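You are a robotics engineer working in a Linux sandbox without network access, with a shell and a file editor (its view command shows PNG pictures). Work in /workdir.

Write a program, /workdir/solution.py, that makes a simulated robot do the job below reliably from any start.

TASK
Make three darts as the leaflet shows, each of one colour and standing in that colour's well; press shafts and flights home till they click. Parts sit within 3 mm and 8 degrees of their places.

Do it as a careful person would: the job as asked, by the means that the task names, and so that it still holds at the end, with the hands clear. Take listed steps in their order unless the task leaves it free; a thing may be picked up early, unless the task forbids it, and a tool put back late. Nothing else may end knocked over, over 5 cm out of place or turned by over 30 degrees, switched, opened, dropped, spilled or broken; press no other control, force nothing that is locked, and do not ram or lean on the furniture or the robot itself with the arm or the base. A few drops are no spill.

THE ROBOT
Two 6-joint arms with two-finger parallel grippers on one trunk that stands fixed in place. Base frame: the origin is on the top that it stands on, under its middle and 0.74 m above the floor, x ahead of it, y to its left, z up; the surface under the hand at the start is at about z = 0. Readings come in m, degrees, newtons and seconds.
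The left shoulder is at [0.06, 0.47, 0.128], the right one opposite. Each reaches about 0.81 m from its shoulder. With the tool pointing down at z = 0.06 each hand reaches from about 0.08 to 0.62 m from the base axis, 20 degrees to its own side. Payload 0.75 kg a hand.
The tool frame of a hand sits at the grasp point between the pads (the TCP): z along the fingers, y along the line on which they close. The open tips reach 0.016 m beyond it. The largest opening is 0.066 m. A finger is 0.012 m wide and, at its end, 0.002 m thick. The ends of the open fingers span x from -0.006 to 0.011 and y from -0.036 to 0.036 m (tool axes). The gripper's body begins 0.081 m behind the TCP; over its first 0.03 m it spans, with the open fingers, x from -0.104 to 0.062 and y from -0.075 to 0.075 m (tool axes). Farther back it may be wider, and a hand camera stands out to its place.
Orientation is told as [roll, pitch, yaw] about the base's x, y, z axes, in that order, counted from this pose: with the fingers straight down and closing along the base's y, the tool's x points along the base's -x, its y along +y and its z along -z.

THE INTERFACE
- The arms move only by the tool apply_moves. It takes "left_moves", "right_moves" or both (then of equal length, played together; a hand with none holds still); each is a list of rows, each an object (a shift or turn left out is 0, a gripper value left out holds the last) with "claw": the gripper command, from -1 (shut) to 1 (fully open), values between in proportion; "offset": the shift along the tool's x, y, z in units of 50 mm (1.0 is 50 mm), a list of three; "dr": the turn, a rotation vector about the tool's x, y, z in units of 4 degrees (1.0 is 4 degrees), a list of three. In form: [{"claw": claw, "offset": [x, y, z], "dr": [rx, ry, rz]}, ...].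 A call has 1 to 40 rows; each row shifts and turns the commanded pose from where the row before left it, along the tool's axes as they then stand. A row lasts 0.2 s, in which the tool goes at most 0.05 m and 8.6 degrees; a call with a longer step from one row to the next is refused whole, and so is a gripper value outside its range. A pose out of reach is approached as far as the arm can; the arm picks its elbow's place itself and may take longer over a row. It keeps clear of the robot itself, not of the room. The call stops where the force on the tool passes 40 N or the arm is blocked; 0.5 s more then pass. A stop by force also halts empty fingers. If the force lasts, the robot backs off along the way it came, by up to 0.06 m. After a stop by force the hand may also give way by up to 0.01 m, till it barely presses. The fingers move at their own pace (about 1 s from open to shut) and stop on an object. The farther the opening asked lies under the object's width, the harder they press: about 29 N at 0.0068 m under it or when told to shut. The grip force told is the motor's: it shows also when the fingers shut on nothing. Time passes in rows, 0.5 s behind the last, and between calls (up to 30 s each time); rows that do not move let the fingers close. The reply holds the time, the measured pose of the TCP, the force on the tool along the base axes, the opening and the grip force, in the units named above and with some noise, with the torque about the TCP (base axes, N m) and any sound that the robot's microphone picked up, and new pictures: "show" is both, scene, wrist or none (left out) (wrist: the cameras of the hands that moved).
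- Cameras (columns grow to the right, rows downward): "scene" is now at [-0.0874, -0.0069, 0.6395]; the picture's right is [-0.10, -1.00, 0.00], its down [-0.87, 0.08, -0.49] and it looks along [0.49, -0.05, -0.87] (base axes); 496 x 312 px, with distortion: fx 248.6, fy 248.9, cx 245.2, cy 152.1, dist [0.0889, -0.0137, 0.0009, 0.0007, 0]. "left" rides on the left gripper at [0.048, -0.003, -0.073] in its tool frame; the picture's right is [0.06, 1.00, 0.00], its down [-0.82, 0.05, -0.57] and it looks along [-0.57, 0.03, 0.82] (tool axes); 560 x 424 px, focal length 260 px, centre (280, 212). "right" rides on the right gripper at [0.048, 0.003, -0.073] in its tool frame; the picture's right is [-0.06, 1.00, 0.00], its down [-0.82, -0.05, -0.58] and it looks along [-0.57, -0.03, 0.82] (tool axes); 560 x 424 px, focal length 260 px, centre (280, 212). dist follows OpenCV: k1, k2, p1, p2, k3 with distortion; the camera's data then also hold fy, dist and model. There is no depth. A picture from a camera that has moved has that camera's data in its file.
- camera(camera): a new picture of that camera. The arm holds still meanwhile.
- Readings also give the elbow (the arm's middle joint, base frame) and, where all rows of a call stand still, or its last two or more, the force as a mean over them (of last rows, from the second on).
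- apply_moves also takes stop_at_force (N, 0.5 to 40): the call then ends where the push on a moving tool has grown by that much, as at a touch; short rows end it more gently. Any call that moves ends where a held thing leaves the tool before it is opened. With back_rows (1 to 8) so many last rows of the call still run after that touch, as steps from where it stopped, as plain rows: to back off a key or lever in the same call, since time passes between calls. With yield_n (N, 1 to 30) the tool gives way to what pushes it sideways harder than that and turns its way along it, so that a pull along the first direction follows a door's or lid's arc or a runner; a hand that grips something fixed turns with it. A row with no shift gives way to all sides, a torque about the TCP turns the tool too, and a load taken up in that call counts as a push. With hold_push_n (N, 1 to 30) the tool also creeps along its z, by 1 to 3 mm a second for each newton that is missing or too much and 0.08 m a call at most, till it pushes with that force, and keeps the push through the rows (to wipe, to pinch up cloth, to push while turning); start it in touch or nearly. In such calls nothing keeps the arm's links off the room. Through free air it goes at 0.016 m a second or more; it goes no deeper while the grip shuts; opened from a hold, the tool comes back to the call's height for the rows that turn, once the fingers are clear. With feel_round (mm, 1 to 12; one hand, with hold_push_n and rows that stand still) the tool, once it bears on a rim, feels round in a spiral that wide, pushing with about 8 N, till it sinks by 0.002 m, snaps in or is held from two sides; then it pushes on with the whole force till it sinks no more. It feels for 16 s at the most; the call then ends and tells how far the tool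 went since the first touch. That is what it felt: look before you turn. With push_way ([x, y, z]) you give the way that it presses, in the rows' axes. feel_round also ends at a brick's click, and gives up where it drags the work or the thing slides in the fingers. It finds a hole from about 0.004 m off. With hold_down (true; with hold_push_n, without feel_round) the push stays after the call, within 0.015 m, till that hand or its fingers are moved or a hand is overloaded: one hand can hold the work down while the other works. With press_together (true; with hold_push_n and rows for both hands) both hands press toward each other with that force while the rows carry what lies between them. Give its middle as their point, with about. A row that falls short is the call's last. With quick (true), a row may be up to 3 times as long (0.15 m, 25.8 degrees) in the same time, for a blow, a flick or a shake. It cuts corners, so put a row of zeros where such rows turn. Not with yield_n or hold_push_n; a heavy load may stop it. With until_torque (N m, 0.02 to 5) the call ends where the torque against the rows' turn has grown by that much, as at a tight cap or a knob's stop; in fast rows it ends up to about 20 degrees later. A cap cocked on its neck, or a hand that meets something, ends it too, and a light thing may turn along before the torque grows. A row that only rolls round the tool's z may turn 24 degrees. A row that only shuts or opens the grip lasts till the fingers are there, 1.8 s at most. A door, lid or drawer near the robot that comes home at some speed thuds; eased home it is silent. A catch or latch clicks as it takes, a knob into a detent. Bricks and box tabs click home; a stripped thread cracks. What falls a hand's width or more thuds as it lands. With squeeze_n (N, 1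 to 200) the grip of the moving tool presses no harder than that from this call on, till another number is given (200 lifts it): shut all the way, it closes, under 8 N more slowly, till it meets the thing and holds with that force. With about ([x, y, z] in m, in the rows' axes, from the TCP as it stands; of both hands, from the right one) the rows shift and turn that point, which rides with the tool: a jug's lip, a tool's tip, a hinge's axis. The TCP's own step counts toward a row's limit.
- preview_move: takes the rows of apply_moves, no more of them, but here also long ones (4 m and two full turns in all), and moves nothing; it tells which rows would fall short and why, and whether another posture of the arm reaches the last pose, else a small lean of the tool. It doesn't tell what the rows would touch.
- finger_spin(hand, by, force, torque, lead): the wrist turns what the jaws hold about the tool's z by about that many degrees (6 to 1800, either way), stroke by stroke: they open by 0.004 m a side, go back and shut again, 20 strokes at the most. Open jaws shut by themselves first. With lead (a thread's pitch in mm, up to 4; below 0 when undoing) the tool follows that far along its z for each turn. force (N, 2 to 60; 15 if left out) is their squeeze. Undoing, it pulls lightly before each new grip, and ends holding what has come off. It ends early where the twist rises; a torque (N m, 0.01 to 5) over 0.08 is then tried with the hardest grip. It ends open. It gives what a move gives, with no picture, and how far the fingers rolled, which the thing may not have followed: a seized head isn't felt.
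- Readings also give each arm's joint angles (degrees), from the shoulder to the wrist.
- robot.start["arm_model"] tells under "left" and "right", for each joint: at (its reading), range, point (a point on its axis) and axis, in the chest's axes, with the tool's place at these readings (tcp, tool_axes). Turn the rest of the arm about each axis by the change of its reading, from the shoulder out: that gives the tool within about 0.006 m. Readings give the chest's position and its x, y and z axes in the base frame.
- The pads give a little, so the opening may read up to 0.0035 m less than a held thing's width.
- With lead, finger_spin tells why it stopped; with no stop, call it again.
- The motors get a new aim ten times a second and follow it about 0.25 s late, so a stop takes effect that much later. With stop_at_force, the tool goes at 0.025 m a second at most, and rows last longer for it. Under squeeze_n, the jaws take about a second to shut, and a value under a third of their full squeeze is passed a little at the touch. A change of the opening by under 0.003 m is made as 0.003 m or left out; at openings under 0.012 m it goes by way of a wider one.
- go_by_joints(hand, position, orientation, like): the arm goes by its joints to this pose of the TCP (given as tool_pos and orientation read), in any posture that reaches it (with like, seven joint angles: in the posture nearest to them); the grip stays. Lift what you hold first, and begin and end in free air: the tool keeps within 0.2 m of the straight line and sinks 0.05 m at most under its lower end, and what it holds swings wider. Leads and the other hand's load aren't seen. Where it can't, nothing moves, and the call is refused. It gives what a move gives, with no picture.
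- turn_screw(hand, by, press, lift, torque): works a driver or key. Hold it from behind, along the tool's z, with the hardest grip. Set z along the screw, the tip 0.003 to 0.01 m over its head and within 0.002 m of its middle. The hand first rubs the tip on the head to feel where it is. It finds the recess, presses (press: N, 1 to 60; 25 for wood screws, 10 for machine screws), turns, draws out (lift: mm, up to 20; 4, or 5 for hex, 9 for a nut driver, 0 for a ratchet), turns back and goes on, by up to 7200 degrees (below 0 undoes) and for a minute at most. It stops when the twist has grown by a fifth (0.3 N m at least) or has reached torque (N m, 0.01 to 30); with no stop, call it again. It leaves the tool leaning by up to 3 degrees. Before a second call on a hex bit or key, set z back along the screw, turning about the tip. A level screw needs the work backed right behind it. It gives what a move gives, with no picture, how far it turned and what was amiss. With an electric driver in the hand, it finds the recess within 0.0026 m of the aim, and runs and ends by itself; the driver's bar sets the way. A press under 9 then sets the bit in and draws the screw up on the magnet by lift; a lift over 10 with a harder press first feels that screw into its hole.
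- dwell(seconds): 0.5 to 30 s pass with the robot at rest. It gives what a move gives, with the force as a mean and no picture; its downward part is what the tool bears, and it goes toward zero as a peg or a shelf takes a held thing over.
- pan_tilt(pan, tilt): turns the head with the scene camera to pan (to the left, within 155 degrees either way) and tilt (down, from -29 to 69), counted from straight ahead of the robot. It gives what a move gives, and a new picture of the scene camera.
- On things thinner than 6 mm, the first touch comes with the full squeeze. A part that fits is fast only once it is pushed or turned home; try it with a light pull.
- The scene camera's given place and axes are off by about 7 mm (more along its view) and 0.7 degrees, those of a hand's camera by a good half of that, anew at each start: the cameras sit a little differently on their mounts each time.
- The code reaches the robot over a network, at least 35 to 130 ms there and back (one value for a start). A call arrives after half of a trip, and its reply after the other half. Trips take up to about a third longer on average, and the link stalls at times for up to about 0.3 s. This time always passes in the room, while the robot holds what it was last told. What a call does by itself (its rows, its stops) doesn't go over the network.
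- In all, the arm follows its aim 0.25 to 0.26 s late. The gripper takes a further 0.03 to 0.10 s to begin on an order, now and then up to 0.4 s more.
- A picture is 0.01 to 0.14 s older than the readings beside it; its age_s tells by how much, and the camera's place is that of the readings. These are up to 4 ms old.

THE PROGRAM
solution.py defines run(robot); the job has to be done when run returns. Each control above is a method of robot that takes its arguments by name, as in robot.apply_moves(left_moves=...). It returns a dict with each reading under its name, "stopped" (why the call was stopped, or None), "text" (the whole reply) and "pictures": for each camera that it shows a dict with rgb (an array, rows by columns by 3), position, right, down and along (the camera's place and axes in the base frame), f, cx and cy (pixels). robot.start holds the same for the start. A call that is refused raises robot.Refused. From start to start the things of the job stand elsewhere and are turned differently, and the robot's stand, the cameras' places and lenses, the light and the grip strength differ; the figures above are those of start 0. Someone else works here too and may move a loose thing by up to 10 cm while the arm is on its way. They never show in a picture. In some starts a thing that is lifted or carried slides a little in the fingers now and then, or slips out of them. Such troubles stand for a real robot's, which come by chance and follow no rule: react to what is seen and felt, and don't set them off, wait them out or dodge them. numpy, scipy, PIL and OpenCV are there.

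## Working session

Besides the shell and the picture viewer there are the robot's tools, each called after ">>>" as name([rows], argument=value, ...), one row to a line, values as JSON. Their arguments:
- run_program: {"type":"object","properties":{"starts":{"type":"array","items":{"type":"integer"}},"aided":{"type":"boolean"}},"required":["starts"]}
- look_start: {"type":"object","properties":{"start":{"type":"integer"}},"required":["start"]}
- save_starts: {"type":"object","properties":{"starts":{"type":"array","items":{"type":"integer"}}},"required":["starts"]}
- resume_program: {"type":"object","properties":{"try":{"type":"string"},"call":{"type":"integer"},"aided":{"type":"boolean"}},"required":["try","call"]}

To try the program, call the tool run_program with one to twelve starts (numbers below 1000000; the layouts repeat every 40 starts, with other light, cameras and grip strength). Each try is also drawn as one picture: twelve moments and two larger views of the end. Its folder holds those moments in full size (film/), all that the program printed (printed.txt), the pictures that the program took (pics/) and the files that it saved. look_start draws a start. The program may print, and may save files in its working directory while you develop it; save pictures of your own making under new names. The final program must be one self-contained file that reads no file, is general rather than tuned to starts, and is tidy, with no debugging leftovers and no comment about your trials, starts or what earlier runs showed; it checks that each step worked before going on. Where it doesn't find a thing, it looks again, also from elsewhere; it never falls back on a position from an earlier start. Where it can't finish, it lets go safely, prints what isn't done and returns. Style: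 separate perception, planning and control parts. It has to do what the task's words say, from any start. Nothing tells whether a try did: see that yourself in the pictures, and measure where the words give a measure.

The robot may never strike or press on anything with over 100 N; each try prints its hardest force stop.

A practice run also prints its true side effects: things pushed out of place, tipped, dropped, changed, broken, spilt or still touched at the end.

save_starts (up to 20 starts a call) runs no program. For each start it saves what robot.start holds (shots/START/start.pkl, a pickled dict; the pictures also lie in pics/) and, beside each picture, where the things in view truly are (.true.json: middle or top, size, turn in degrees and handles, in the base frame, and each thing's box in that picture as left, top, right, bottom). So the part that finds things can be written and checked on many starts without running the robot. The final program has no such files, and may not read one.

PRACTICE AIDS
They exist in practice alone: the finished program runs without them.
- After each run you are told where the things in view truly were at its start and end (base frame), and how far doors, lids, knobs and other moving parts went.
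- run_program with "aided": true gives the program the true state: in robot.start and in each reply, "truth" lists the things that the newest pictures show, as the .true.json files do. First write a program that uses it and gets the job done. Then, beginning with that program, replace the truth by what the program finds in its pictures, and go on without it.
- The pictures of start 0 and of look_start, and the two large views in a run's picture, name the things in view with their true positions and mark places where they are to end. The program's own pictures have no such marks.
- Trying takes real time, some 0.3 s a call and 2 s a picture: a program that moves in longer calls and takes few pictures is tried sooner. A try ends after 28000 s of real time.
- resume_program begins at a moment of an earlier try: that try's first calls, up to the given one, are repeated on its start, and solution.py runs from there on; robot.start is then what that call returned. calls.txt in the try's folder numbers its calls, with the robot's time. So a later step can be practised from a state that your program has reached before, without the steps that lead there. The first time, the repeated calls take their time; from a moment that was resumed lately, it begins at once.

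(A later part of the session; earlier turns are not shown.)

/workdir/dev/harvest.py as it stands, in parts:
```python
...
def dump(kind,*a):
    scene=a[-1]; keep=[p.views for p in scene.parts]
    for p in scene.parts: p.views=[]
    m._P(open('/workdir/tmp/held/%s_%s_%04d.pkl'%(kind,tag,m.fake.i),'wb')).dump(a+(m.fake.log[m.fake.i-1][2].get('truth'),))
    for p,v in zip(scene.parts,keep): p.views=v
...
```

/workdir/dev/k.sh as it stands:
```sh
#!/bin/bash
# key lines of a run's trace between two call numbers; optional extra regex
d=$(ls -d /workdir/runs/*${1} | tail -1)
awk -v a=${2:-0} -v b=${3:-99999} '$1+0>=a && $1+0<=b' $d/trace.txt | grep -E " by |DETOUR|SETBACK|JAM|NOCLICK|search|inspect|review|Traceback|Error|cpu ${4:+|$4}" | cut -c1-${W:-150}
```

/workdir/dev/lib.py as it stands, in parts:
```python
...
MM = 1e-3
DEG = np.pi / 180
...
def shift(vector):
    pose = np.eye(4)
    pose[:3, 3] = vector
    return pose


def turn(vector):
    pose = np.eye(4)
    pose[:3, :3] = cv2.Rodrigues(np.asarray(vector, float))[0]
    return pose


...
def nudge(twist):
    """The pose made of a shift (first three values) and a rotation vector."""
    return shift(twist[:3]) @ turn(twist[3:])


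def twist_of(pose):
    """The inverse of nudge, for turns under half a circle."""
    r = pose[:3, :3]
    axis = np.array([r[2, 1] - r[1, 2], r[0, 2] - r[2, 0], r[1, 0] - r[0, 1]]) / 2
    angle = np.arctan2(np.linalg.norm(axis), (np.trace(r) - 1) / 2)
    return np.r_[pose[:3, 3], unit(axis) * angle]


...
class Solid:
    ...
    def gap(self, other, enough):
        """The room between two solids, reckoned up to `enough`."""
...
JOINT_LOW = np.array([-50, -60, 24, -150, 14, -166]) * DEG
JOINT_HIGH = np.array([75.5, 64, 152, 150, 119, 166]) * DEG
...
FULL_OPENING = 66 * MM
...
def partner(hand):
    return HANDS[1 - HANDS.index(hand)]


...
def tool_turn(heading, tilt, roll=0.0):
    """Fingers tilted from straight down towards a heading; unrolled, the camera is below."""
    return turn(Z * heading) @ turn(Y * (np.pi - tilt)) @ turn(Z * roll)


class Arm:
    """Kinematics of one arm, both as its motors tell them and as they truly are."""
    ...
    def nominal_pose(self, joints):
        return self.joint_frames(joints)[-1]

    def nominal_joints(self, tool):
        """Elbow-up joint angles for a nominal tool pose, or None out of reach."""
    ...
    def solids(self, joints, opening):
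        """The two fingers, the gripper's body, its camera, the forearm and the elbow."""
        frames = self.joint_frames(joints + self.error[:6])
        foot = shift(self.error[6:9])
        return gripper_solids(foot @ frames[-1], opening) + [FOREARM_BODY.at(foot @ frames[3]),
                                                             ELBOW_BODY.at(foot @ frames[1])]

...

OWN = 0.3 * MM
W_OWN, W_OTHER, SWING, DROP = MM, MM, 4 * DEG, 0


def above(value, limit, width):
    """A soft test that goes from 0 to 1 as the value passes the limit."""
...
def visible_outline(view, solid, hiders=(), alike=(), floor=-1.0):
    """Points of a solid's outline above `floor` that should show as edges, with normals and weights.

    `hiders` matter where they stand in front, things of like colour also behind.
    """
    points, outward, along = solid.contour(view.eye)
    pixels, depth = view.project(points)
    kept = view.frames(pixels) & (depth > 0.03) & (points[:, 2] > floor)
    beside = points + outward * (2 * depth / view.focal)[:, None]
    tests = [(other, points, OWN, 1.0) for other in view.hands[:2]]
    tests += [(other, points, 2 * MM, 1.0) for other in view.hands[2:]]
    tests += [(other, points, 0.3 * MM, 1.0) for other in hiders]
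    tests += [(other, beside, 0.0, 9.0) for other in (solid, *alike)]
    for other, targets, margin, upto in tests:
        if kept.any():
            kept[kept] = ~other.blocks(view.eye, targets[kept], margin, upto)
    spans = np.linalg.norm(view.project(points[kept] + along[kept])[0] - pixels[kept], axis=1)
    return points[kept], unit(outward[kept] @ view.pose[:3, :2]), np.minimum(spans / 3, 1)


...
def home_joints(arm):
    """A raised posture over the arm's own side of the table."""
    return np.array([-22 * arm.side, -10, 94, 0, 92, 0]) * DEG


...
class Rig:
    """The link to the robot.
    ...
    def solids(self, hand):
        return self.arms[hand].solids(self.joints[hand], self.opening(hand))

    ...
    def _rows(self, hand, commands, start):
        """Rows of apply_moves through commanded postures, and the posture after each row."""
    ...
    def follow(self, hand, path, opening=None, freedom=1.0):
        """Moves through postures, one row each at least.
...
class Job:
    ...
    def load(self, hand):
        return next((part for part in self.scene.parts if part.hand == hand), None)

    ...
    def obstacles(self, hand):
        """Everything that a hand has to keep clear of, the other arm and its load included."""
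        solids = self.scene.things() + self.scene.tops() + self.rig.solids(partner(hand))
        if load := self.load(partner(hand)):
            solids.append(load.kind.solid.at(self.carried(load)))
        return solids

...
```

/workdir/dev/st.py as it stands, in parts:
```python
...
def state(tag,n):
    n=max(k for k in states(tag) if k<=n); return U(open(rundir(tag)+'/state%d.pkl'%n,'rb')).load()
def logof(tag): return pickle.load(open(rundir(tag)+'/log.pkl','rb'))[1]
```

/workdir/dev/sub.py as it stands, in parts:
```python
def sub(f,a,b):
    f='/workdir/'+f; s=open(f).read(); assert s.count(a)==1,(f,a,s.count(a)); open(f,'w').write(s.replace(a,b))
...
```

```bash
cd /workdir && cat src/50_parts.py
```

```text
# =============================================================================
# Perception: the parts
# =============================================================================

FAVOUR = 1.2        # another pose has to explain the pictures this much better than the expected one


@dataclass(eq=False)
class Fit:
    """A pose of a part that is being fitted to pictures.

    The pose may differ from `start` by a twist about `pivot` of the size `spread`.
    For a part in a hand, both are given in that hand's tool frame.
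    """
    part: Part
    start: np.ndarray
    pivot: np.ndarray
    spread: np.ndarray
    hand: str = None
    state: np.ndarray = field(default_factory=lambda: np.zeros(6))
    outline: Counter = field(default_factory=Counter)       # per view: how much of it should show
    matched: Counter = field(default_factory=Counter)       # per view: how much of it does show

    def carrier(self, view):
        return view.tools[self.hand] if self.hand else np.eye(4)

    def pose(self):
        return self.pivot @ nudge(self.state) @ invert(self.pivot) @ self.start

    def solid(self, view):
        return self.part.kind.solid.at(self.carrier(view) @ self.pose())

    def adopt(self):
        """Gives the part the fitted pose."""
        if self.hand:
            self.part.held = self.pose()
        else:
            self.part.pose, self.part.views = self.pose(), [view for view, _ in self.matched.most_common(5)]

    def support(self, views=None):
        """The share of the visible outline that the pictures bear out."""
        views = views or list(self.outline)
        return sum(self.matched[view] for view in views) / (sum(self.outline[view] for view in views) + 2)


def levelled(kind, pose):
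    """The pose of a short part turned about its middle until it is plumb or level, if it nearly is."""
    axis, middle = pose[:3, 2], shift(carry(pose, Z * kind.length / 2))
    true = unit(axis * (Z if abs(axis[2]) > 0.8 else X + Y))
    if not kind.holes or angle_between(axis, true) > 10 * DEG:
        return pose
    return middle @ turn(np.cross(axis, true)) @ invert(middle) @ pose


def resting_fit(part, pose, slack=4 * MM):
    """A fit for a part that stands or lies on something."""
    pose = levelled(part.kind, pose)
    axis = pose[:3, 2]
    if abs(axis[2]) > 0.8:
        lean = (0.7 if part.kind is WELL or part.kind.holes and not part.dart else 3) * DEG
        spin = 15 * DEG if part.kind is FLIGHT else 1e-6
        return Fit(part, pose, shift(pose[:3, 3]), np.array([slack, slack, MM, lean, lean, spin]))
    pivot = shift(carry(pose, Z * part.kind.length / 2)) @ turn(Z * yaw_of(axis))
    rise, roll, pitch = (3, 12, 6) if part.kind is FLIGHT else (0.7, 1e-6, 2)
    return Fit(part, pose, pivot, np.array([slack, slack, rise * MM, roll * DEG, pitch * DEG, 15 * DEG]))


def part_edges(view, part, pose, reach, hiders, alike):
    """Edges of a part's outline, and of the rim and the mouth of each bored end that faces the camera."""
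    kind = part.kind
    found = [find_edges(view, kind.painted.at(pose), part.colour, reach, hiders=hiders, alike=alike)]
    for end in kind.holes:
        facing = unit(view.eye - carry(pose, kind.rims[end].centre)) @ pose[:3, 2] * (2 * end - 1)
        if facing > 0.25:
            face = carry(pose, circle(0.75 * kind.radius, end * kind.length))
            face = face[~np.any([solid.blocks(view.eye, face) for solid in view.hands], axis=0)]
            if len(face):
                shade = np.median(view.sample(view.project(face)[0][None])[0], axis=0)
                found.append(find_edges(view, kind.rims[end].at(pose), shade, min(reach, 3),
                                        hiders=hiders, alike=alike))
                if facing > 0.4:
                    found.append(find_edges(view, kind.mouths[end].at(pose), shade, min(reach, 3),
                                            hollow=True, hiders=hiders))
    return [edges for edges in found if edges]


def refine(fits, views, scene, reaches=(5, 3, 2, 2), wobble=1):
    """Fits poses jointly to the edges in the views, and returns their states' covariance.

    Each view may be a little shifted, most of all one from the hand that watches another's
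    load. It may show things a little too wide, and each part may be a little thicker than its model.
    """
    fitted = [fit.part for fit in fits]
    still = [(part.colour, part.solid()) for part in scene.others() if part not in fitted]
    rings = [(colour, scene.well(colour).solid()) for colour in COLOURS]
    tops = scene.tops(sunk=MM)
    middle = fits[0].solid(views[-1]).centre
    wobbles = [0.25 + wobble * (0.5 * MM if not fits[0].hand else W_OWN if fits[0].hand == view.hand else W_OTHER)
               * view.focal / np.linalg.norm(middle - view.eye) for view in views]
    spread = np.concatenate([fit.spread for fit in fits] + [(size, size, 0.3) for size in wobbles]
                            + [[0.15 * MM] * len(fits)])
    state = np.zeros(len(spread))
    poses = 6 * len(fits)
    state[:poses] = np.concatenate([fit.state for fit in fits])
    covariance = np.diag(spread ** 2)
    for reach in reaches:
        sightings = []
        for (j, view), (i, fit) in itertools.product(enumerate(views), enumerate(fits)):
            around = still + [(other.part.colour, other.solid(view)) for other in fits if other is not fit]
            hiders = scene.fixtures + [solid for _, solid in around]
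            if fit.part.kind is not WELL:
                hiders, around = hiders + tops, around + rings
            for edges in part_edges(view, fit.part, fit.carrier(view) @ fit.pose(), reach + wobbles[j], hiders,
                                    [solid for colour, solid in around if colour == fit.part.colour]):
                rows = np.zeros((len(edges.weights), len(spread)))
                pivot = fit.carrier(view) @ fit.pivot @ shift(fit.state[:3])
                rows[:, 6 * i:6 * i + 6] = edges.rows @ twist_map(pivot)
                rows[:, poses + 3 * j:poses + 3 * j + 3] = np.c_[edges.normals, np.ones(len(rows))]
                rows[:, i - len(fits)] = edges.swelling
                sightings.append((fit, view, edges, rows, edges.offsets - rows[:, poses:] @ state[poses:]))
        for fit in fits:
            fit.outline, fit.matched = Counter(), Counter()
        if not sightings:
            break
        step, covariance = robust_step(
            np.vstack([rows for *_, rows, _ in sightings]),
            np.concatenate([offsets for *_, offsets in sightings]),
            np.concatenate([edges.weights * edges.found for _, _, edges, _, _ in sightings]),
            state, spread, reach / 4)
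        state += step
        for i, fit in enumerate(fits):
            fit.state = state[6 * i:6 * i + 6].copy()
        for fit, view, edges, rows, offsets in sightings:
            fit.outline[view] += edges.weights.sum()
            fit.matched[view] += edges.weights @ (edges.found & (np.abs(offsets - rows @ step) < 1.2))
    return covariance[:poses, :poses]


def silhouette(view, solid, corner, shape):
    """The pixels that a solid covers in a window of the picture."""
    mask = np.zeros(shape, np.uint8)
    for corners in solid.pieces():
        pixels = np.clip(view.project(corners)[0] - corner, -2000, 2000)
        cv2.fillConvexPoly(mask, cv2.convexHull((pixels * 8).round().astype(np.int32)), 1, shift=3)
    return mask.astype(bool)


def resting_turns(kind):
    """The ways in which a kind of part may be turned when it rests on a level top."""
    yaws = np.arange(0, 180 if kind is COLLAR else 360, 5 if kind is SHAFT else 15) * DEG
    if kind is FLIGHT:
        lying = [turn(Y * 85 * DEG) @ turn(Z * roll * DEG) for roll in (0, 30, 60, 90)]
    else:
        lying = [turn(Y * 90 * DEG)]
    standing = {NOSE: [np.eye(4), turn(Y * np.pi)], COLLAR: [np.eye(4)]}.get(kind, [])
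    return [turn(Z * yaw) @ turned for yaw in yaws for turned in lying] + standing


def poses_for_blob(view, blob, kind, scene):
    """Resting poses of a kind of part that would look like a blob: standing, and the likeliest lying."""
    corner = blob.min(0) - 25
    patch = np.zeros(np.ptp(blob, axis=0)[::-1] + 51, bool)
    patch[tuple((blob - corner).T[::-1])] = True
    rated = []
    for turned in resting_turns(kind):
        solid = kind.painted.at(turned)
        middle = carry(turned, Z * (0.44 * kind.length if kind is FLIGHT else kind.painted.centre[2]))
        for floor in (0.0, BOARD_TOP, STAND_TOP):
            place = view.at_height(blob.mean(0), floor + middle[2] - solid.points[:, 2].min())
            if any(scene.floor(place + aside * 6 * MM) == floor for aside in (X, Y, -X, -Y)):
                covered = silhouette(view, solid.at(shift(place - middle)), corner, patch.shape)
                rated.append(((covered & patch).sum() / (covered | patch).sum(), floor,
                              shift(place - middle) @ turned))
    chosen = []
    for overlap, floor, pose in sorted(rated, key=lambda entry: (abs(entry[2][2, 2]) < 0.9, -entry[0])):
        if overlap > 0.3 and all(floor != other_floor or np.abs(pose - other)[:3, :3].max() > 0.6
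                                 for other_floor, other in chosen):
            chosen.append((floor, pose))
    return [pose for _, pose in chosen[:6 if kind is NOSE else 4]]


def is_explained(view, blob, colour, scene):
    """Whether a blob shows something known, or something beyond the working area."""
    points = np.array([view.at_height(pixel, -MM) for pixel in blob[::len(blob) // 12]])
    known = [scene.leaflet] + [part.solid() for part in scene.others() if part.colour == colour]
    if colour in COLOURS:
        known.append(RING.at(scene.stand @ shift(WELL_PLACES[colour])))
    covered = np.any([solid.blocks(view.eye, points, 2 * MM) for solid in known + TRUNK + view.hands], axis=0)
    outside = (np.abs(points[:, :2] - (0.3, 0)) > (0.42, 0.64)).any(1)
    size = np.ptp(blob, axis=0).max() / view.focal * np.linalg.norm(points.mean(0) - view.eye)
    return (covered | outside).mean() > 0.6 or not 6 * MM < size < 0.2


def hole_evidence(part, pose, views, scene):
    """How well the pictures agree that the part's ends are dark just where it has holes."""
    kind, evidence = part.kind, 0.0
    hiders = scene.things(part) + scene.tops(sunk=MM)
    for view, end in itertools.product(views, (0, 1) if kind.holes else ()):
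        face = pose @ shift(Z * end * kind.length)
        points = carry(face, np.vstack([circle(1.2 * MM, 0, 8), circle(0.75 * kind.radius, 0, 8)]))
        sight = view.eye - face[:3, 3]
        size = view.focal * kind.radius * (2 * end - 1) * (face[:3, 2] @ sight) / (sight @ sight)
        pixels = view.project(points)[0]
        if size > 2.5 and view.frames(pixels).all() and not any(
                solid.blocks(view.eye, points).any() for solid in hiders + view.hands):
            middle, rim = np.log(view.sample(pixels.reshape(2, 8, 2)).mean(2) + 6)
            darkness = np.clip(np.median(rim) - middle.mean() - 0.15, -0.15, 0.15)
            evidence += min(size, 10) * darkness * (1 if end in kind.holes else -1)
    return evidence


def plug_evidence(pose, views):
    """How well the pictures agree that a shaft's lower end is the dark one."""
    points = carry(pose, np.outer(np.array([3, 6, 9, 123, 126, 129]) * MM, Z))
    evidence = 0.0
    for view in views:
        pixels = view.project(points)[0]
        if view.frames(pixels).all() and not any(solid.blocks(view.eye, points).any() for solid in view.hands):
            plug, beyond = np.log(view.sample(pixels.reshape(2, 3, 2)).mean((1, 2)) + 6)
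            evidence += np.clip(beyond - plug, -0.5, 0.5)
    return evidence


def rating(fit, scene):
    part, pose, views = fit.part, fit.pose(), list(fit.outline)
    ends = 4 * plug_evidence(pose, views) if part.kind is SHAFT else hole_evidence(part, pose, views, scene)
    return sum(fit.matched.values()) * fit.support() + 8 * ends


def is_convincing(fit):
    """Whether two views, or one near one, show most of a fitted outline."""
    good = [fit.matched[view] for view in fit.outline if fit.support([view]) > 0.5]
    return fit.support() > 0.5 and (len(good) > 1 or sum(good) > 14)


def seat_fits(part, seat):
    """Fits for a part that is in its seat or, if it is a nose, cocked there."""
    leans = [0 * Z, *circle(18 * DEG, 0, 6)] if part.kind is NOSE else [0 * Z]
    spins = (0, 30, 60, 90) if part.kind is FLIGHT else (0,)
    lean = (3 if part.kind is NOSE else 1) * DEG
    spread = np.array([2 * MM, 2 * MM, 3 * MM, lean, lean, 15 * DEG if part.kind is FLIGHT else 1e-6])
    return [Fit(part, seat @ turn(lean) @ turn(Z * spin * DEG), shift(seat[:3, 3]), spread)
            for lean in leans for spin in spins]


def is_seated(pose, seat):
    return (np.linalg.norm((pose - seat)[:3, 3] * (1, 1, 0.7)) < 4 * MM
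            and angle_between(pose[:3, 2], Z) < 9 * DEG)


def find_parts(scene, views):
    """Looks in the views for the missing parts: in the rack, in a seat where they were last, or anywhere."""
    def accept(fits, source=None, expected=None):
        for fit in fits:
            if source:
                refine([fit], [source], scene, (4, 3))
            if not source or fit.support() > 0.35:
                refine([fit], views, scene)
        best = max(fits, key=lambda fit: rating(fit, scene) * (FAVOUR if fit is expected else 1), default=None)
        found = best is not None and is_convincing(best)
        if found:
            best.adopt()
        return found

    for part, dart in itertools.product(scene.missing(), COLOURS):
        if part.pose is None and part.colour in (dart, 'brass') and scene.wanted(dart) is part.kind:
            seat = scene.seat(dart)
            if part.last is not None and np.linalg.norm((part.last - seat[:3, 3])[:2]) < 30 * MM:
                fits = seat_fits(part, seat)
                if accept(fits, expected=fits[0]) and is_seated(part.pose, seat):
                    part.dart, part.pose = dart, seat @ turn(Z * yaw_of((invert(seat) @ part.pose)[:, 0]))
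    for part in scene.missing():
        if part.kind is SHAFT:
            accept([resting_fit(part, scene.boards[0] @ shift(hole), 1.5 * MM) for hole in RACK_HOLES])
    for colour in (*COLOURS, 'brass'):
        blobs = [(view, blob) for view in views for blob in view.blobs(colour)
                 if view.frames(blob, 1).all()]
        for view, blob in sorted(blobs, key=lambda entry: -len(entry[1])):
            missing = {part.kind: part for part in scene.missing() if part.colour == colour}
            if missing and not is_explained(view, blob, colour, scene):
                accept([resting_fit(part, pose) for part in missing.values()
                        for pose in poses_for_blob(view, blob, part.kind, scene)], view)


def confirm(part, views, scene):
    """Refines a resting part's pose by new views: True if they show it there, False if not, else None."""
    fit = resting_fit(part, part.pose)
    refine([fit], views, scene)
    if sum(fit.outline.values()) < 8:
        return None
    if fit.support() < 0.4:
        return False
    refine([fit], part.views + views, scene, (3, 2))
    if fit.support(views) < 0.4:
        return False
    fit.adopt()
    return True


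def grip_pivot(part):
    """The point where the pads hold a carried part, in the tool's frame."""
    return shift(carry(part.held, Z * (part.kind.lowest_grip + 6 * MM)) * (1, 0, 1))


def slipped(part, slide, swing, spin):
    """A carried part's pose in the tool's frame after sliding, swinging and rolling between the pads."""
    pivot = grip_pivot(part)
    return shift(slide) @ pivot @ turn(Y * swing) @ invert(pivot) @ part.held @ turn(Z * spin)


def held_fit(part, held):
    """A fit for a carried part that sits about so in the tool's frame."""
    pivot = shift(carry(held @ invert(part.held), grip_pivot(part)[:3, 3]))
    spread = np.array([2 * MM, 0.3 * MM, 2 * MM, 0.7 * DEG, 4 * DEG, 0.7 * DEG])
    if part.kind is FLIGHT:
        pivot[:3, :3] = held[:3, :3] @ turn(Z * (yaw_of(held[1, :2]) - 90 * DEG))[:3, :3]
        spread[5] = 10 * DEG
    return Fit(part, held, pivot, spread, part.hand)


class Patch:
    """Where a view surely shows a carried part's colour near the fingers, and where it surely does not."""

    def __init__(self, view, part, scene):
        self.view, self.part, self.tool = view, part, view.tools[part.hand]
        solid = part.kind.solid.at(self.tool @ part.held)
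        pixels, depth = view.project(solid.points)
        margin = 15 * MM * view.focal / depth.mean()
        self.corner, end = np.clip([pixels.min(0) - margin, pixels.max(0) + margin], 0, view.size).astype(int)
        window = tuple(map(slice, self.corner[::-1], end[::-1]))
        rgb, coloured = view.image[window], view.mask(part.colour)[window]
        self.shape = coloured.shape
        alike = [other for other in scene.others() + [scene.well(dart) for dart in COLOURS]
                 if other.colour == part.colour]
        nearer = [other for other in scene.others() if view.project(other.point(1))[1] < depth.max()]
        self.sure = coloured & ~self.cover([other.solid() for other in alike], 3)
        self.never = (~coloured & (rgb.max(2) > 60) & (rgb.max(2) < 245)
                      & ~self.cover(view.hands + [other.solid() for other in nearer], 2))

    def cover(self, solids, widening):
        mask = np.zeros(self.shape, np.uint8)
        for solid in solids:
            if mask.size and (self.view.project(solid.points)[1] > 2 * MM).all():
                mask |= silhouette(self.view, solid, self.corner, self.shape)
        return cv2.dilate(mask, None, iterations=widening) > 0 if mask.size else mask > 0

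    def misfit(self, held):
        """The pixels that speak against a pose in the tool's frame, as a share of those that it covers."""
        if not self.sure.size:
            return 0.0
        covered = silhouette(self.view, self.part.kind.painted.at(self.tool @ held), self.corner, self.shape)
        return np.where(covered, self.never, self.sure).sum() / (covered.sum() + 50)


def measure_held(part, views, scene):
    """Updates how a part sits in the fingers, and tells whether the views show it there.

    If it does not sit about as believed, all the ways in which it may have slipped are tried.
    """
    def fitted(held):
        fit = held_fit(part, held)
        refine([fit], views, scene, (7, 4, 3, 2))
        return fit

    def doubt(held):
        change = twist_of(invert(grip_pivot(part)) @ held @ invert(part.held) @ grip_pivot(part))
        return (sum(patch.misfit(held) for patch in patches)
                + np.linalg.norm(change[:3]) / (200 * MM) + abs(change[4]) / (200 * DEG))

    def merit(fit):
        return fit.support() - doubt(fit.pose()) + 0.08 * (fit is fits[0])

    patches = [Patch(view, part, scene) for view in views]
    fits = [fitted(part.held)]
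    dbg('    held first', fits[0].support(), doubt(fits[0].pose()))
    if merit(fits[0]) < 0.68:
        slides = box(range(-9, 10, 3), (0,), range(-9, 10, 3))
        for swing in np.arange(-36, 37, 9) * DEG:
            fits.append(fitted(min((slipped(part, slide, swing, spin * DEG) for slide in slides
                                    for spin in ((0, 30, 60, 90) if part.kind is FLIGHT else (0,))), key=doubt)))
    best = max(fits, key=merit)
    dbg('    held best', best.support(), doubt(best.pose()), len(fits))
    if best.support() > 0.45:
        best.adopt()
    return best.support() > 0.45


class Alignment:
    """A carried part and what it is to enter, fitted together to all the views taken of them."""

    def __init__(self, part, target, scene):
        self.part, self.target, self.scene = part, target, scene
        self.fits = [held_fit(part, part.held), resting_fit(target, target.pose, 1.2 * MM)]
        self.fits[0].spread[4] = SWING
        self.views = []

    def add(self, views):
        """Updates both poses, and returns the covariance of the level offset between end and mouth."""
        if DROP:
            self.views = self.views[:1] + [view for view in self.views[1:] if view.hand != self.part.hand and np.linalg.norm(view.eye - views[1].eye) > 0.02]
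        self.views += views
        covariance = refine(self.fits, self.views, self.scene)
        for fit in self.fits:
            dbg('    support', fit.part, fit.support(views), [round(v) for v in fit.outline.values()], fit.state[:3] / MM, fit.state[3:] / DEG)
            if fit.support(views) < 0.3:
                raise Setback(f'the {fit.part} is not seen where it should be')
            fit.adopt()
        tool = views[-1].tools[self.part.hand]
        rows = [np.c_[np.eye(3), np.cross(np.eye(3), point).T] @ twist_map(pivot) for point, pivot in (
            (carry(tool, self.part.held[:3, 3]), tool @ self.fits[0].pivot),
            (self.target.point(1), self.fits[1].pivot))]
        offset = np.c_[rows[0], -rows[1]][:2]
        return offset @ covariance @ offset.T
```

```bash
cd /workdir && cp -r src tmp/src_v4 && cat > tmp/e.py <<'EOF'
from sub import *
sub('src/40_pictures.py', """OWN = 0.3 * MM
W_OWN, W_OTHER, SWING, DROP = MM, MM, 4 * DEG, 0


""", "")
sub('src/40_pictures.py', """    tests = [(other, points, OWN, 1.0) for other in view.hands[:2]]
    tests += [(other, points, 2 * MM, 1.0) for other in view.hands[2:]]
    tests += [(other, points, 0.3 * MM, 1.0) for other in hiders]
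""", """    tests = [(other, points, 0.3 * MM, 1.0) for other in (*view.hands[:2], *hiders)]
    tests += [(other, points, 2 * MM, 1.0) for other in view.hands[2:]]
""")
sub('src/50_parts.py', "reaches=(5, 3, 2, 2), wobble=1):", "reaches=(5, 3, 2, 2)):")
sub('src/50_parts.py', """    wobbles = [0.25 + wobble * (0.5 * MM if not fits[0].hand else W_OWN if fits[0].hand == view.hand else W_OTHER)
               * view.focal / np.linalg.norm(middle - view.eye) for view in views]
""", """    wobbles = [0.25 + (MM if fits[0].hand == partner(view.hand) else 0.45 * MM)
               * view.focal / np.linalg.norm(middle - view.eye) for view in views]
""")
sub('src/50_parts.py', "spread[4] = SWING", "spread[4] = 2 * DEG")
sub('src/50_parts.py', """        if DROP:
            self.views = self.views[:1] + [view for view in self.views[1:] if view.hand != self.part.hand and np.linalg.norm(view.eye - views[1].eye) > 0.02]
""", "")
EOF
dev/py tmp/e.py; cat dev/py; cat > tmp/x.py <<'EOF'


def _run(robot):
    rig = Rig(robot); rng = np.random.default_rng(0); out = []
    hand = 'right'; arm = rig.arms[hand]
    rig.follow('left', [home_joints(rig.arms['left'])])
    rig.follow(hand, [home_joints(arm)])
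    while len(out) < 600:
        r, a = rng.uniform(0.06, 0.2), rng.uniform(-90, 30) * DEG
        p = np.array([r * np.cos(a), r * np.sin(a), rng.choice([rng.uniform(0.015, 0.06), rng.uniform(0.06, 0.3)])])
        tool = shift(p) @ tool_turn(rng.uniform(0, 6.3), rng.uniform(0, 80) * DEG) @ turn(Z * rng.uniform(0, 6.3))
        j = arm.nominal_joints(tool)
        if j is None: continue
        ranged = j * (-arm.side, 1, 1, 1, 1, 1)
        if not ((ranged > JOINT_LOW).all() and (ranged < JOINT_HIGH).all()): continue
        j0 = arm.nominal_joints(shift(X * 0.12) @ tool)
        if j0 is None or np.abs(j0 - j).max() > 1: continue
        rows, _ = rig._rows(hand, [j0, j], rig.command[hand])
        while len(rows) > 40:
            first, second = (nudge(np.r_[np.array(row['offset']) * 0.05, np.array(row['dr']) * 4 * DEG]) for row in rows[:2])
            move = twist_of(first @ second)
            rows[:2] = [{'offset': (move[:3] / 0.05).tolist(), 'dr': (move[3:] / (4 * DEG)).tolist()}]
        out.append((j, len(rows), robot.preview_move(**{hand + '_moves': rows})['text']))
    pickle.dump(out, open('prev.pkl', 'wb'))
EOF
dev/build.sh; cat dev/lib.py dev/tail.py tmp/x.py > solution.py; ls runs | tail -3; tail -30 dev/tail.py
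```

```text
#!/bin/bash
PYTHONPATH=/workdir/dev:$PYTHONPATH exec python "$@"
028_start7
028_start8
029_start3
        f = getattr(self._r, name)
        def call(**k):
            r = f(**k); _LOG.append((name, k, r)); _STATE['clock'] = r.get('clock', _STATE.get('clock', 0)) or 0
            return r
        return call
class _P(pickle.Pickler):
    def persistent_id(self, o):
        if isinstance(o, type) and globals().get(o.__name__) is o: return o.__name__
        if isinstance(o, Kind): return o.name.upper()
        if isinstance(o, _Proxy): return 'robot'
class _U(pickle.Unpickler):
    def persistent_load(self, n): return _STATE['robot'] if n == 'robot' else globals()[n]
def _save(*state):
    if 'robot' in _STATE: _P(open('state%d.pkl' % len(_LOG), 'wb')).dump(state); dbg('saved', len(_LOG))
def _load(tag, n):
    import glob
    return _U(open(glob.glob('/workdir/runs/*%s*/state%d.pkl' % (tag, n))[0], 'rb')).load()
_run = run
def run(robot):
    t = time.process_time()
    _STATE['robot'] = _Proxy(robot)
    try: _run(_STATE['robot'])
    except BaseException: _OUT.append(traceback.format_exc()); print(traceback.format_exc()[-600:])
    _OUT.append('cpu %.0f s, clock %.0f' % (time.process_time() - t, _STATE['clock']))
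    open('trace.txt', 'w').write('\n'.join(_OUT) + '\n')
    open('tiles.txt', 'w').write(' '.join(map(str, _STATE.get('tiles', []))))
    pickle.dump((robot.start, _LOG), open('log.pkl', 'wb'))
    for k in range(0, len(_TILES), 48):
        T = _TILES[k:k + 48]; T += [T[0] * 0] * (-len(T) % 8)
        cv2.imwrite('tiles%d.png' % (k // 48), np.vstack([np.hstack(T[i:i + 8]) for i in range(0, len(T), 8)]))
```

>>> run_program(starts=[3], aided=true)

```text
start 3: the program ran to its end; ended at 34 s after 602 calls; force stops 0; side effects: none; picture: runs/030_start3/film.png
truly, at the start (base frame, m): dart stand middle [0.289, -0.007, 0.016], turned -96.0 degrees; red dart nose middle [0.177, 0.062, 0.014], turned -142.0 degrees; blue dart nose middle [0.207, 0.328, 0.023], turned 43.0 degrees; green dart nose middle [0.169, 0.249, 0.009], turned 81.0 degrees; red dart shaft middle [0.396, 0.187, 0.071], turned -90.0 degrees; red dart flight middle [0.183, -0.34, 0.012], turned 35.0 degrees; blue dart shaft middle [0.397, 0.317, 0.071], turned -90.0 degrees; blue dart flight middle [0.346, -0.24, 0.023], turned 47.0 degrees; green dart shaft middle [0.397, 0.252, 0.071], turned -90.0 degrees; green dart flight middle [0.412, 0.029, 0.014], turned -71.0 degrees; shaft board middle [0.336, 0.253, 0.017], turned -90.0 degrees; dart leaflet middle [0.582, -0.014, 0.133], turned -90.0 degrees; flight board middle [0.335, -0.279, 0.011], turned -90.0 degrees
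truly, at the end (base frame, m): dart stand middle [0.289, -0.007, 0.016], turned -96.0 degrees; red dart nose middle [0.177, 0.062, 0.014], turned -142.0 degrees; brass collar middle [0.168, -0.198, 0.007], turned 87.0 degrees; blue dart nose middle [0.207, 0.328, 0.023], turned 43.0 degrees; green dart nose middle [0.169, 0.249, 0.009], turned 81.0 degrees; red dart shaft middle [0.396, 0.187, 0.071], turned -90.0 degrees; red dart flight middle [0.183, -0.34, 0.012], turned 35.0 degrees; blue dart shaft middle [0.397, 0.317, 0.071], turned -90.0 degrees; blue dart flight middle [0.346, -0.24, 0.023], turned 47.0 degrees; green dart shaft middle [0.397, 0.252, 0.071], turned -90.0 degrees; green dart flight middle [0.412, 0.029, 0.014], turned -71.0 degrees; flight board middle [0.335, -0.279, 0.011], turned -90.0 degrees; shaft board middle [0.336, 0.253, 0.017], turned -90.0 degrees; dart leaflet middle [0.582, -0.014, 0.133], turned -90.0 degrees
```

```bash
cd /workdir/dev && cat > ../tmp/m.py <<'EOF'
import pickle, re
from lib import *
out = pickle.load(open('../runs/030_start3/prev.pkl','rb'))
arm = Arm('right')
from collections import Counter
c = Counter(re.sub(r'[-\d.]+','#',t)[:200] for j,n,t in out)
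for k,v in c.most_common(8): print(v,k)
rows=[]
for j,n,t in out:
    S = arm.solids(j, FULL_OPENING)
    bad = 'short' in t
    # min radial distance per solid, in z bands
    r=[]
    for s in S:
        p=s.points; d=np.hypot(p[:,0],p[:,1]); k=d.argmin(); r.append((d[k],p[k,2]))
    k=int(np.argmin([x[0] for x in r]))
    pts=np.vstack([s.points for s in S]); d=np.hypot(pts[:,0],pts[:,1])
    low=d[pts[:,2]<0.11].min() if (pts[:,2]<0.11).any() else 1
    rows.append((r[k][0],r[k][1],k,bad,low, 'itself' in t or 'own' in t))
rows=np.array(rows,float)
for lo in np.arange(0,0.14,0.01):
    m=(rows[:,0]>=lo)&(rows[:,0]<lo+0.01)
    print('%.2f'%lo, m.sum(), 'bad', int(rows[m,3].sum()), ' '.join('%d:z%.0f'%(r[2],r[1]*1000) for r in rows[m&(rows[:,3]>0)][:14]) if lo>=0.04 else '')
EOF
./py ../tmp/m.py
```

```text
578 every row is in reach
10 right hand would fall short: row # (row #: joint # at its end (# is at the shoulder); short by # m and # degrees; another posture of the arm reaches the last pose)
5 right hand would fall short: row #, # (row #: joint # at its end (# is at the shoulder); short by # m and # degrees; another posture of the arm reaches the last pose)
4 right hand would fall short: row # (row #: the arm would meet the robot's body; short by # m and # degrees; no clear posture reaches the last pose from here; it does with the tool turned by [#, #, #] 
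1 right hand would fall short: row #, #, # (row #: joint # at its end (# is at the shoulder); short by # m and # degrees; another posture of the arm reaches the last pose)
1 right hand would fall short: row #, #, #, # (row #: joint # at its end (# is at the shoulder); short by # m and # degrees; another posture of the arm reaches the last pose)
1 right hand would fall short: row # (row #: the arm would meet the robot's body; short by # m and # degrees; no clear posture reaches the last pose from here)
0.00 0 bad 0 
0.01 2 bad 1 
0.02 4 bad 1 
0.03 20 bad 3 
0.04 27 bad 3 1:z47 0:z58 1:z25
0.05 34 bad 2 2:z379 0:z169
0.06 49 bad 0 
0.07 50 bad 0 
0.08 58 bad 1 0:z314
0.09 48 bad 1 0:z-12
0.10 54 bad 2 2:z139 1:z121
0.11 60 bad 3 0:z226 1:z80 2:z242
0.12 46 bad 2 1:z111 0:z100
0.13 54 bad 0 
0.14 35 bad 0 
```

```bash
cd /workdir/dev && cat > ../tmp/m.py <<'EOF'
import pickle, re
from lib import *
out = pickle.load(open('../runs/030_start3/prev.pkl','rb'))
arm = Arm('right')
np.set_printoptions(precision=0, suppress=True, linewidth=200)
for j,n,t in out:
    if 'short' in t:
        j0 = arm.nominal_joints(shift(X * 0.12) @ arm.nominal_pose(j))
        print(j0/DEG, j/DEG, n, arm.nominal_pose(j)[:3,3]/MM, t[28:110])
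EOF
./py ../tmp/m.py; cd ..; grep -h "SETBACK" runs/028_start*/trace.txt | sed 's/^[0-9 .]*//' | sort | uniq -c | sort -rn | head -20
```

```text
[ 54.  55.  33.  35. 129.  91.] [ 64.  36.  67.  36. 110.  90.] 13 [139. -48. 133.]  row 10 (row 10: joint 5 at its end (1 is at the shoulder); short by 0.023 m and 5
[ 57.  31.  50.  34. 129. -67.] [ 70.  18.  71.  36. 115. -60.] 19 [ 85. -87. 252.]  row 16 (row 16: joint 5 at its end (1 is at the shoulder); short by 0.017 m and 8
[  49.   30.   64.   50.  127. -100.] [ 61.  16.  87.  52. 113. -99.] 23 [  96. -109.  241.]  row 20 (row 20: joint 5 at its end (1 is at the shoulder); short by 0.004 m and 4
[ 54.  59.  47.  26. 128. -13.] [ 65.  45.  74.  32. 111. -10.] 14 [129. -88.  50.]  row 11 (row 11: joint 5 at its end (1 is at the shoulder); short by 0.02 m and 4.
[  61.   49.   47.   31.  129. -157.] [  73.   37.   69.   36.  114. -152.] 30 [ 78. -59. 131.]  row 26, 27 (row 26: joint 5 at its end (1 is at the shoulder); short by 0.006 m a
[ 54.  42.  93.  59.  86. -53.] [ 68.  34. 109.  70.  74. -57.] 18 [ 36. -49.  21.]  row 18 (row 18: the arm would meet the robot's body; short by 0.011 m and 0.0 deg
[ 61.  37.  43.  50. 131.  99.] [ 74.  24.  65.  50. 116. 101.] 14 [ 39. -55. 266.]  row 10, 11 (row 10: joint 5 at its end (1 is at the shoulder); short by 0.009 m a
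[ 62.  32.  55.  40. 129. -17.] [ 75.  22.  72.  44. 115. -11.] 15 [ 33. -79. 239.]  row 12 (row 12: joint 5 at its end (1 is at the shoulder); short by 0.022 m and 7
[ 57.  64.  54.  42. 131. -59.] [ 69.  53.  76.  47. 116. -61.] 20 [ 67. -84.  30.]  row 16, 17 (row 16: joint 5 at its end (1 is at the shoulder); short by 0.022 m a
[ 52.  47.  32.  76. 132. 167.] [ 63.  27.  67.  68. 117. 154.] 23 [ 94. -44. 284.]  row 18, 19, 20 (row 18: joint 5 at its end (1 is at the shoulder); short by 0.01 
[ 56.  64.  38.  16. 136. -88.] [ 67.  49.  68.  23. 118. -82.] 21 [141. -98.  43.]  row 15, 16, 17, 18 (row 15: joint 5 at its end (1 is at the shoulder); short by 0
[ 47.  25.  90.  43. 127. 141.] [ 60.  13. 109.  51. 114. 144.] 22 [  62. -180.  195.]  row 19 (row 19: joint 5 at its end (1 is at the shoulder); short by 0.005 m and 5
[57. 31. 99. 64. 54. 91.] [ 72.  24. 112.  76.  42.  88.] 21 [83. 10. 30.]  row 21 (row 21: the arm would meet the robot's body; short by 0.007 m and 0.0 deg
[  55.   51.   80.   73.   85. -121.] [  68.   43.   98.   84.   74. -129.] 26 [56. 26. 23.]  row 26 (row 26: the arm would meet the robot's body; short by 0.027 m and 0.0 deg
[ 58.  67.  27.  11. 135. 135.] [ 69.  49.  62.  18. 115. 142.] 20 [153. -74.  41.]  row 14, 15 (row 14: joint 5 at its end (1 is at the shoulder); short by 0.026 m a
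[ 53.  72.  18.  68. 129. -83.] [  63.   48.   65.   61.  110. -102.] 24 [114.  -2. 111.]  row 19, 20 (row 19: joint 5 at its end (1 is at the shoulder); short by 0.006 m a
[ 60.  41.  76.  37.  75. -37.] [ 73.  33.  92.  43.  62. -33.] 16 [85.  7. 18.]  row 16 (row 16: the arm would meet the robot's body; short by 0.006 m and 0.0 deg
[  59.   28.   67.   -2.   93. -178.] [  73.   18.   83.    0.   88. -165.] 30 [182. -74. 144.]  row 27 (row 27: joint 6 at its end (1 is at the shoulder); short by 0.004 m and 3
[  54.   33.  111.  101.   63. -141.] [  71.   27.  125.  121.   57. -153.] 30 [78. 11. 51.]  row 30 (row 30: the arm would meet the robot's body; short by 0.012 m and 0.0 deg
[ 62.  44.  56.  51. 130.  21.] [ 74.  34.  75.  54. 115.  22.] 14 [ 27. -58. 174.]  row 11 (row 11: joint 5 at its end (1 is at the shoulder); short by 0.027 m and 8
[ 44.  75.  32.  70. 108.  20.] [54. 55. 74. 71. 93.  2.] 17 [183.  17.  19.]  row 13 (row 13: joint 2 at its end (1 is at the shoulder); short by 0.016 m and 3
[ 48.  58.  52.  34. 127. -98.] [  59.   44.   81.   38.  109. -100.] 22 [ 147. -104.   48.]  row 19 (row 19: joint 5 at its end (1 is at the shoulder); short by 0.005 m and 2
      5 SETBACK red flight the fingers missed the red flight
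      4 SETBACK blue flight the left hand finds no clear way
      3 SETBACK red flight the red flight is not where it was
      2 SETBACK red flight no hand can take the red flight to its place
      2 SETBACK red collar the fingers missed the brass collar
      2 SETBACK green nose the green nose is not seen where it should be
      2 SETBACK blue flight the blue flight is not where it was
      1 SETBACK red flight the right hand cannot reach that far
      1 SETBACK green nose the green nose cannot be put in place as it is held
      1 SETBACK blue nose the blue nose does not go in
      1 SETBACK blue flight the right hand finds no clear way
      1 SETBACK blue flight the blue flight does not go in
      1 SETBACK blue flight a move was stopped: stopped in row 23 (right hand): the held thing left the tool; the commanded pose is now the measured one
```

```bash
cd /workdir/dev && cat > ../tmp/m.py <<'EOF'
import pickle, re
from lib import *
out = pickle.load(open('../runs/030_start3/prev.pkl','rb'))
arm = Arm('right')
np.set_printoptions(precision=0, suppress=True, linewidth=200)
R=[]
for j,n,t in out:
    if 'short' in t and 'body' not in t: continue
    S=arm.solids(j, FULL_OPENING)
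    pts=np.vstack([s.points for s in S[:2]]); d=np.hypot(pts[:,0],pts[:,1]); k=d.argmin()
    pb=np.vstack([s.points for s in S[2:]]); db=np.hypot(pb[:,0],pb[:,1]); kb=db.argmin()
    if min(d[k],db[kb])<0.05 or 'body' in t: R.append((pts[k,2],d[k],'body' in t, pts[k]/MM, db[kb], pb[kb]/MM))
for r in sorted(R,key=lambda r:r[0])[:45]: print('z %.0f r %.0f'%(r[0]/MM,r[1]/MM), 'BAD' if r[2] else '   ', r[3], '%.0f'%(r[4]/MM), r[5])
EOF
./py ../tmp/m.py; cd ..; W=170 dev/k.sh 028_start3 2>/dev/null | grep -n -B3 "no clear way" | head -40; grep -l "no clear way" runs/028*/trace.txt
```

```text
z 11 r 56     [ 52. -22.  11.] 42 [ 42.   3. 161.]
z 24 r 53     [53. -8. 24.] 49 [ 36. -33. 194.]
z 25 r 46 BAD [46.  4. 25.] 63 [ 62. -11. 117.]
z 27 r 25 BAD [24.  4. 27.] 95 [ 83. -44.  79.]
z 28 r 86     [86.  4. 28.] 41 [ 41.  -1. 185.]
z 41 r 49     [46. 17. 41.] 92 [ 81. -42. 107.]
z 41 r 77     [60. 48. 41.] 40 [ 40.   0. 195.]
z 44 r 115     [ 80. -83.  44.] 44 [ 31. -31. 138.]
z 45 r 32     [31.  9. 45.] 47 [ 46. -10. 138.]
z 47 r 41 BAD [  9. -40.  47.] 81 [ 73. -36. 120.]
z 55 r 44     [  7. -43.  55.] 90 [ 50. -74. 138.]
z 58 r 45 BAD [45.  1. 58.] 67 [ 51. -43. 114.]
z 59 r 39 BAD [39. -3. 59.] 87 [ 41. -76. 102.]
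z 60 r 37     [ 25. -27.  60.] 70 [ 51. -47. 150.]
z 61 r 38     [38.  2. 61.] 46 [ 45.  -2. 141.]
z 62 r 42     [ 39. -17.  62.] 114 [114.  11. 114.]
z 62 r 88     [ 58. -66.  62.] 36 [ 26. -25. 204.]
z 64 r 37     [ 28. -24.  64.] 46 [ 46.   4. 188.]
z 66 r 36     [  8. -35.  66.] 84 [ 79. -30. 126.]
z 66 r 33     [ 31. -12.  66.] 97 [ 90. -37. 140.]
z 66 r 38     [ 10. -37.  66.] 105 [ 79. -70. 117.]
z 68 r 47     [47. -5. 68.] 62 [ 55. -29. 135.]
z 69 r 32     [ 19. -26.  69.] 58 [ 51. -26. 136.]
z 74 r 83     [ 76. -32.  74.] 36 [ 27.  24. 178.]
z 76 r 44     [ 18. -41.  76.] 122 [ 86. -87. 125.]
z 77 r 43     [ 15. -41.  77.] 85 [ 56. -64. 160.]
z 81 r 39     [ 23. -31.  81.] 56 [ 52. -21. 164.]
z 88 r 47     [ 11. -45.  88.] 65 [ 48. -43. 180.]
z 88 r 49     [ 47. -15.  88.] 117 [102. -56. 155.]
z 89 r 131     [131.  10.  89.] 48 [ 48.   5. 159.]
z 91 r 77     [ 74. -22.  91.] 44 [  8. -43. 182.]
z 100 r 30     [ 17. -24. 100.] 46 [ 46.   2. 192.]
z 101 r 46     [ 42. -19. 101.] 83 [ 82. -16. 190.]
z 108 r 27     [ 24. -11. 108.] 63 [ 62.  10. 186.]
z 113 r 87     [ 87.  -5. 113.] 35 [ 23. -27. 261.]
z 131 r 49     [ 49.   4. 131.] 53 [ 51. -12. 156.]
z 142 r 45     [ 39. -23. 142.] 55 [ 55.  -7. 169.]
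z 145 r 38     [ 37. -10. 145.] 56 [ 43. -36. 317.]
z 169 r 36     [ 23. -28. 169.] 45 [ 39. -22. 203.]
z 181 r 46     [ 29. -36. 181.] 109 [100. -45. 328.]
z 184 r 38     [ 37.   8. 184.] 50 [ 50.  -4. 257.]
z 186 r 23     [ 20. -13. 186.] 99 [ 96. -24. 255.]
z 224 r 43     [ 41. -14. 224.] 91 [ 90.  -8. 309.]
z 233 r 50     [ 31. -39. 233.] 87 [ 85. -20. 314.]
z 243 r 39     [ 12. -37. 243.] 64 [ 58. -28. 295.]
runs/028_start8/trace.txt
```

```bash
cd /workdir; grep -n -B7 -A2 "no clear way" runs/028_start8/trace.txt | cut -c1-170 | head -70; cat dev/st.py
```

```text
762- 731 1060.4   travel right 2 [  75.    13.5  101.3    2.7   65.6 -107.1]
763- 734 1067.4    settle [-0.   0.9  0.8]
764- 738 1071.4   travel right 2 [ 66.9   5.1  89.8  15.7  86.1 -96.3]
765- 740 1074.6   search blue flight [118.8 -78.9  25. ] 1 [147.3 -76.8   8.9] None
766- 740 1074.6 saved 740
767- 740 1074.6 blue flight DETOUR 6.90 1.81 False
768- 741 1074.6   travel left 1 [-22. -10.  94.   0.  92.   0.]
769: 742 1082.6 SETBACK blue flight the right hand finds no clear way
770- 745 1085.4   travel left 1 [-22. -10.  94.   0.  92.   0.]
771- 747 1086.3   travel right 2 [ 22. -10.  94.   0.  92.   0.]
--
788- 797 1143.9   travel right 1 [  39.   -2.  106.  -49.   88. -124.]
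789- 800 1147.2   travel right 1 [ 25.   2.  96. -29.  91. -63.]
790- 802 1151.0   explained 0.89
791- 802 1151.0   survey [272.5 -26.6   0. ] []
792- 802 1151.0 saved 802
793- 802 1151.0 blue flight by left cost 6.1 tilt 76.00
794- 803 1151.0   travel right 1 [ 22. -10.  94.   0.  92.   0.]
795: 804 1160.2 SETBACK blue flight the left hand finds no clear way
796- 806 1163.0 saved 806
797- 806 1163.0 blue flight DETOUR 9.56 4.68 False
--
804- 815 1182.7    settle [0.4 0.3 1. ]
805- 816 1183.5   reach True moved 1.3 turned 0.9 [-0.2 -0.2  2.2] | err [ 1.5  6.4 -1.2] t87
806- 817 1185.3    settle [1.2 0.2 0.7]
807- 818 1187.1    settle [ 0.2 -0.4  0.1]
808- 819 1188.0   reach True moved 1.0 turned 0.6 [-0.2 -0.6  0.9] | err [ 1.1  6.5 -2.1] t87
809- 820 1189.2   grip 10.50 33.20 purchase 9.25
810- 822 1190.6   travel right 1 [ 22. -10.  94.   0.  92.   0.]
811: 823 1192.2 SETBACK blue flight the left hand finds no clear way
812- 826 1194.6   travel right 1 [ 22. -10.  94.   0.  92.   0.]
813: 827 1197.2 SETBACK blue flight the left hand finds no clear way
814- 827 1197.2 saved 827
815- 828 1197.2   travel right 1 [ 22. -10.  94.   0.  92.   0.]
816: 829 1201.4 SETBACK blue flight the left hand finds no clear way
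817- 832 1205.0   travel right 1 [ 22. -10.  94.   0.  92.   0.]
818- 834 1207.0   travel left 3 [-72.2   8.7 117.  -22.4  29.8  72. ]
import sys,pickle,glob,time
sys.path.insert(0,'/workdir/dev')
from lib import *
import lib
np.set_printoptions(precision=1,suppress=True,linewidth=200)
lib.dbg=lambda *a,**k:None
class U(pickle.Unpickler):
    def persistent_load(s,n): return None if n=='robot' else getattr(lib,n)
def rundir(tag): return sorted(glob.glob('/workdir/runs/*%s'%tag))[-1]
def states(tag): return sorted(int(f.split('state')[-1][:-4]) for f in glob.glob(rundir(tag)+'/state*.pkl'))
def state(tag,n):
    n=max(k for k in states(tag) if k<=n); return U(open(rundir(tag)+'/state%d.pkl'%n,'rb')).load()
def logof(tag): return pickle.load(open(rundir(tag)+'/log.pkl','rb'))[1]
```

```bash
cd /workdir/dev && cat > ../tmp/m.py <<'EOF'
from st import *
L=logof('028_start8')
for n in list(range(739,743))+list(range(801,805))+list(range(820,835)):
    name,k,r=L[n]
    if name=='preview_move': print(n, name, list(k), len(list(k.values())[0]), r['text'][:330])
    else: print(n,name,list(k))
job=state('028_start8',827)[0]
p=job.load('left'); print(p, job.rig.joints['left']/DEG, job.rig.joints['right']/DEG, job.rig.tool('left')[:3,3]/MM)
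arm=job.arms['left']
S=job.rig.solids('left'); O=job.obstacles('left')
for i,s in enumerate(S):
    g=[s.gap(o,0.03) for o in O]; print(i, '%.1f'%(min(g)/MM), int(np.argmin(g)), len(O))
print([b/DEG for b in arm.barred])
EOF
./py ../tmp/m.py
```

```text
739 apply_moves ['right_moves', 'show']
740 preview_move ['left_moves'] 18 every row is in reach
741 apply_moves ['left_moves']
742 apply_moves ['left_moves']
801 apply_moves ['right_moves', 'show']
802 preview_move ['right_moves'] 10 every row is in reach
803 apply_moves ['right_moves']
804 apply_moves ['left_moves']
820 apply_moves ['left_moves']
821 preview_move ['right_moves'] 1 every row is in reach
822 apply_moves ['right_moves']
823 apply_moves ['left_moves']
824 apply_moves ['left_moves']
825 preview_move ['right_moves'] 1 every row is in reach
826 apply_moves ['right_moves']
827 preview_move ['right_moves'] 1 every row is in reach
828 apply_moves ['right_moves']
829 apply_moves ['left_moves']
830 apply_moves ['left_moves']
831 preview_move ['right_moves'] 1 every row is in reach
832 apply_moves ['right_moves']
833 preview_move ['left_moves'] 16 every row is in reach
834 apply_moves ['left_moves']
blue flight [-68.7  41.4  62.6 -31.6  73.3 128.7] [22.1 -9.9 94.   0.4 92.   0.1] [163.5 -76.4  60.3]
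0 30.0 0 28
1 30.0 0 28
2 20.3 17 28
3 15.4 12 28
4 30.0 0 28
5 30.0 0 28
[array([-71.8,  40.8,  59.9, -18.3,  75.6, 118.3]), array([-73.8,   7.7, 118.9, -17.5,  26.2,  61. ]), array([-66.4,  14.7, 108. , -34.8,  45. , 113. ])]
```

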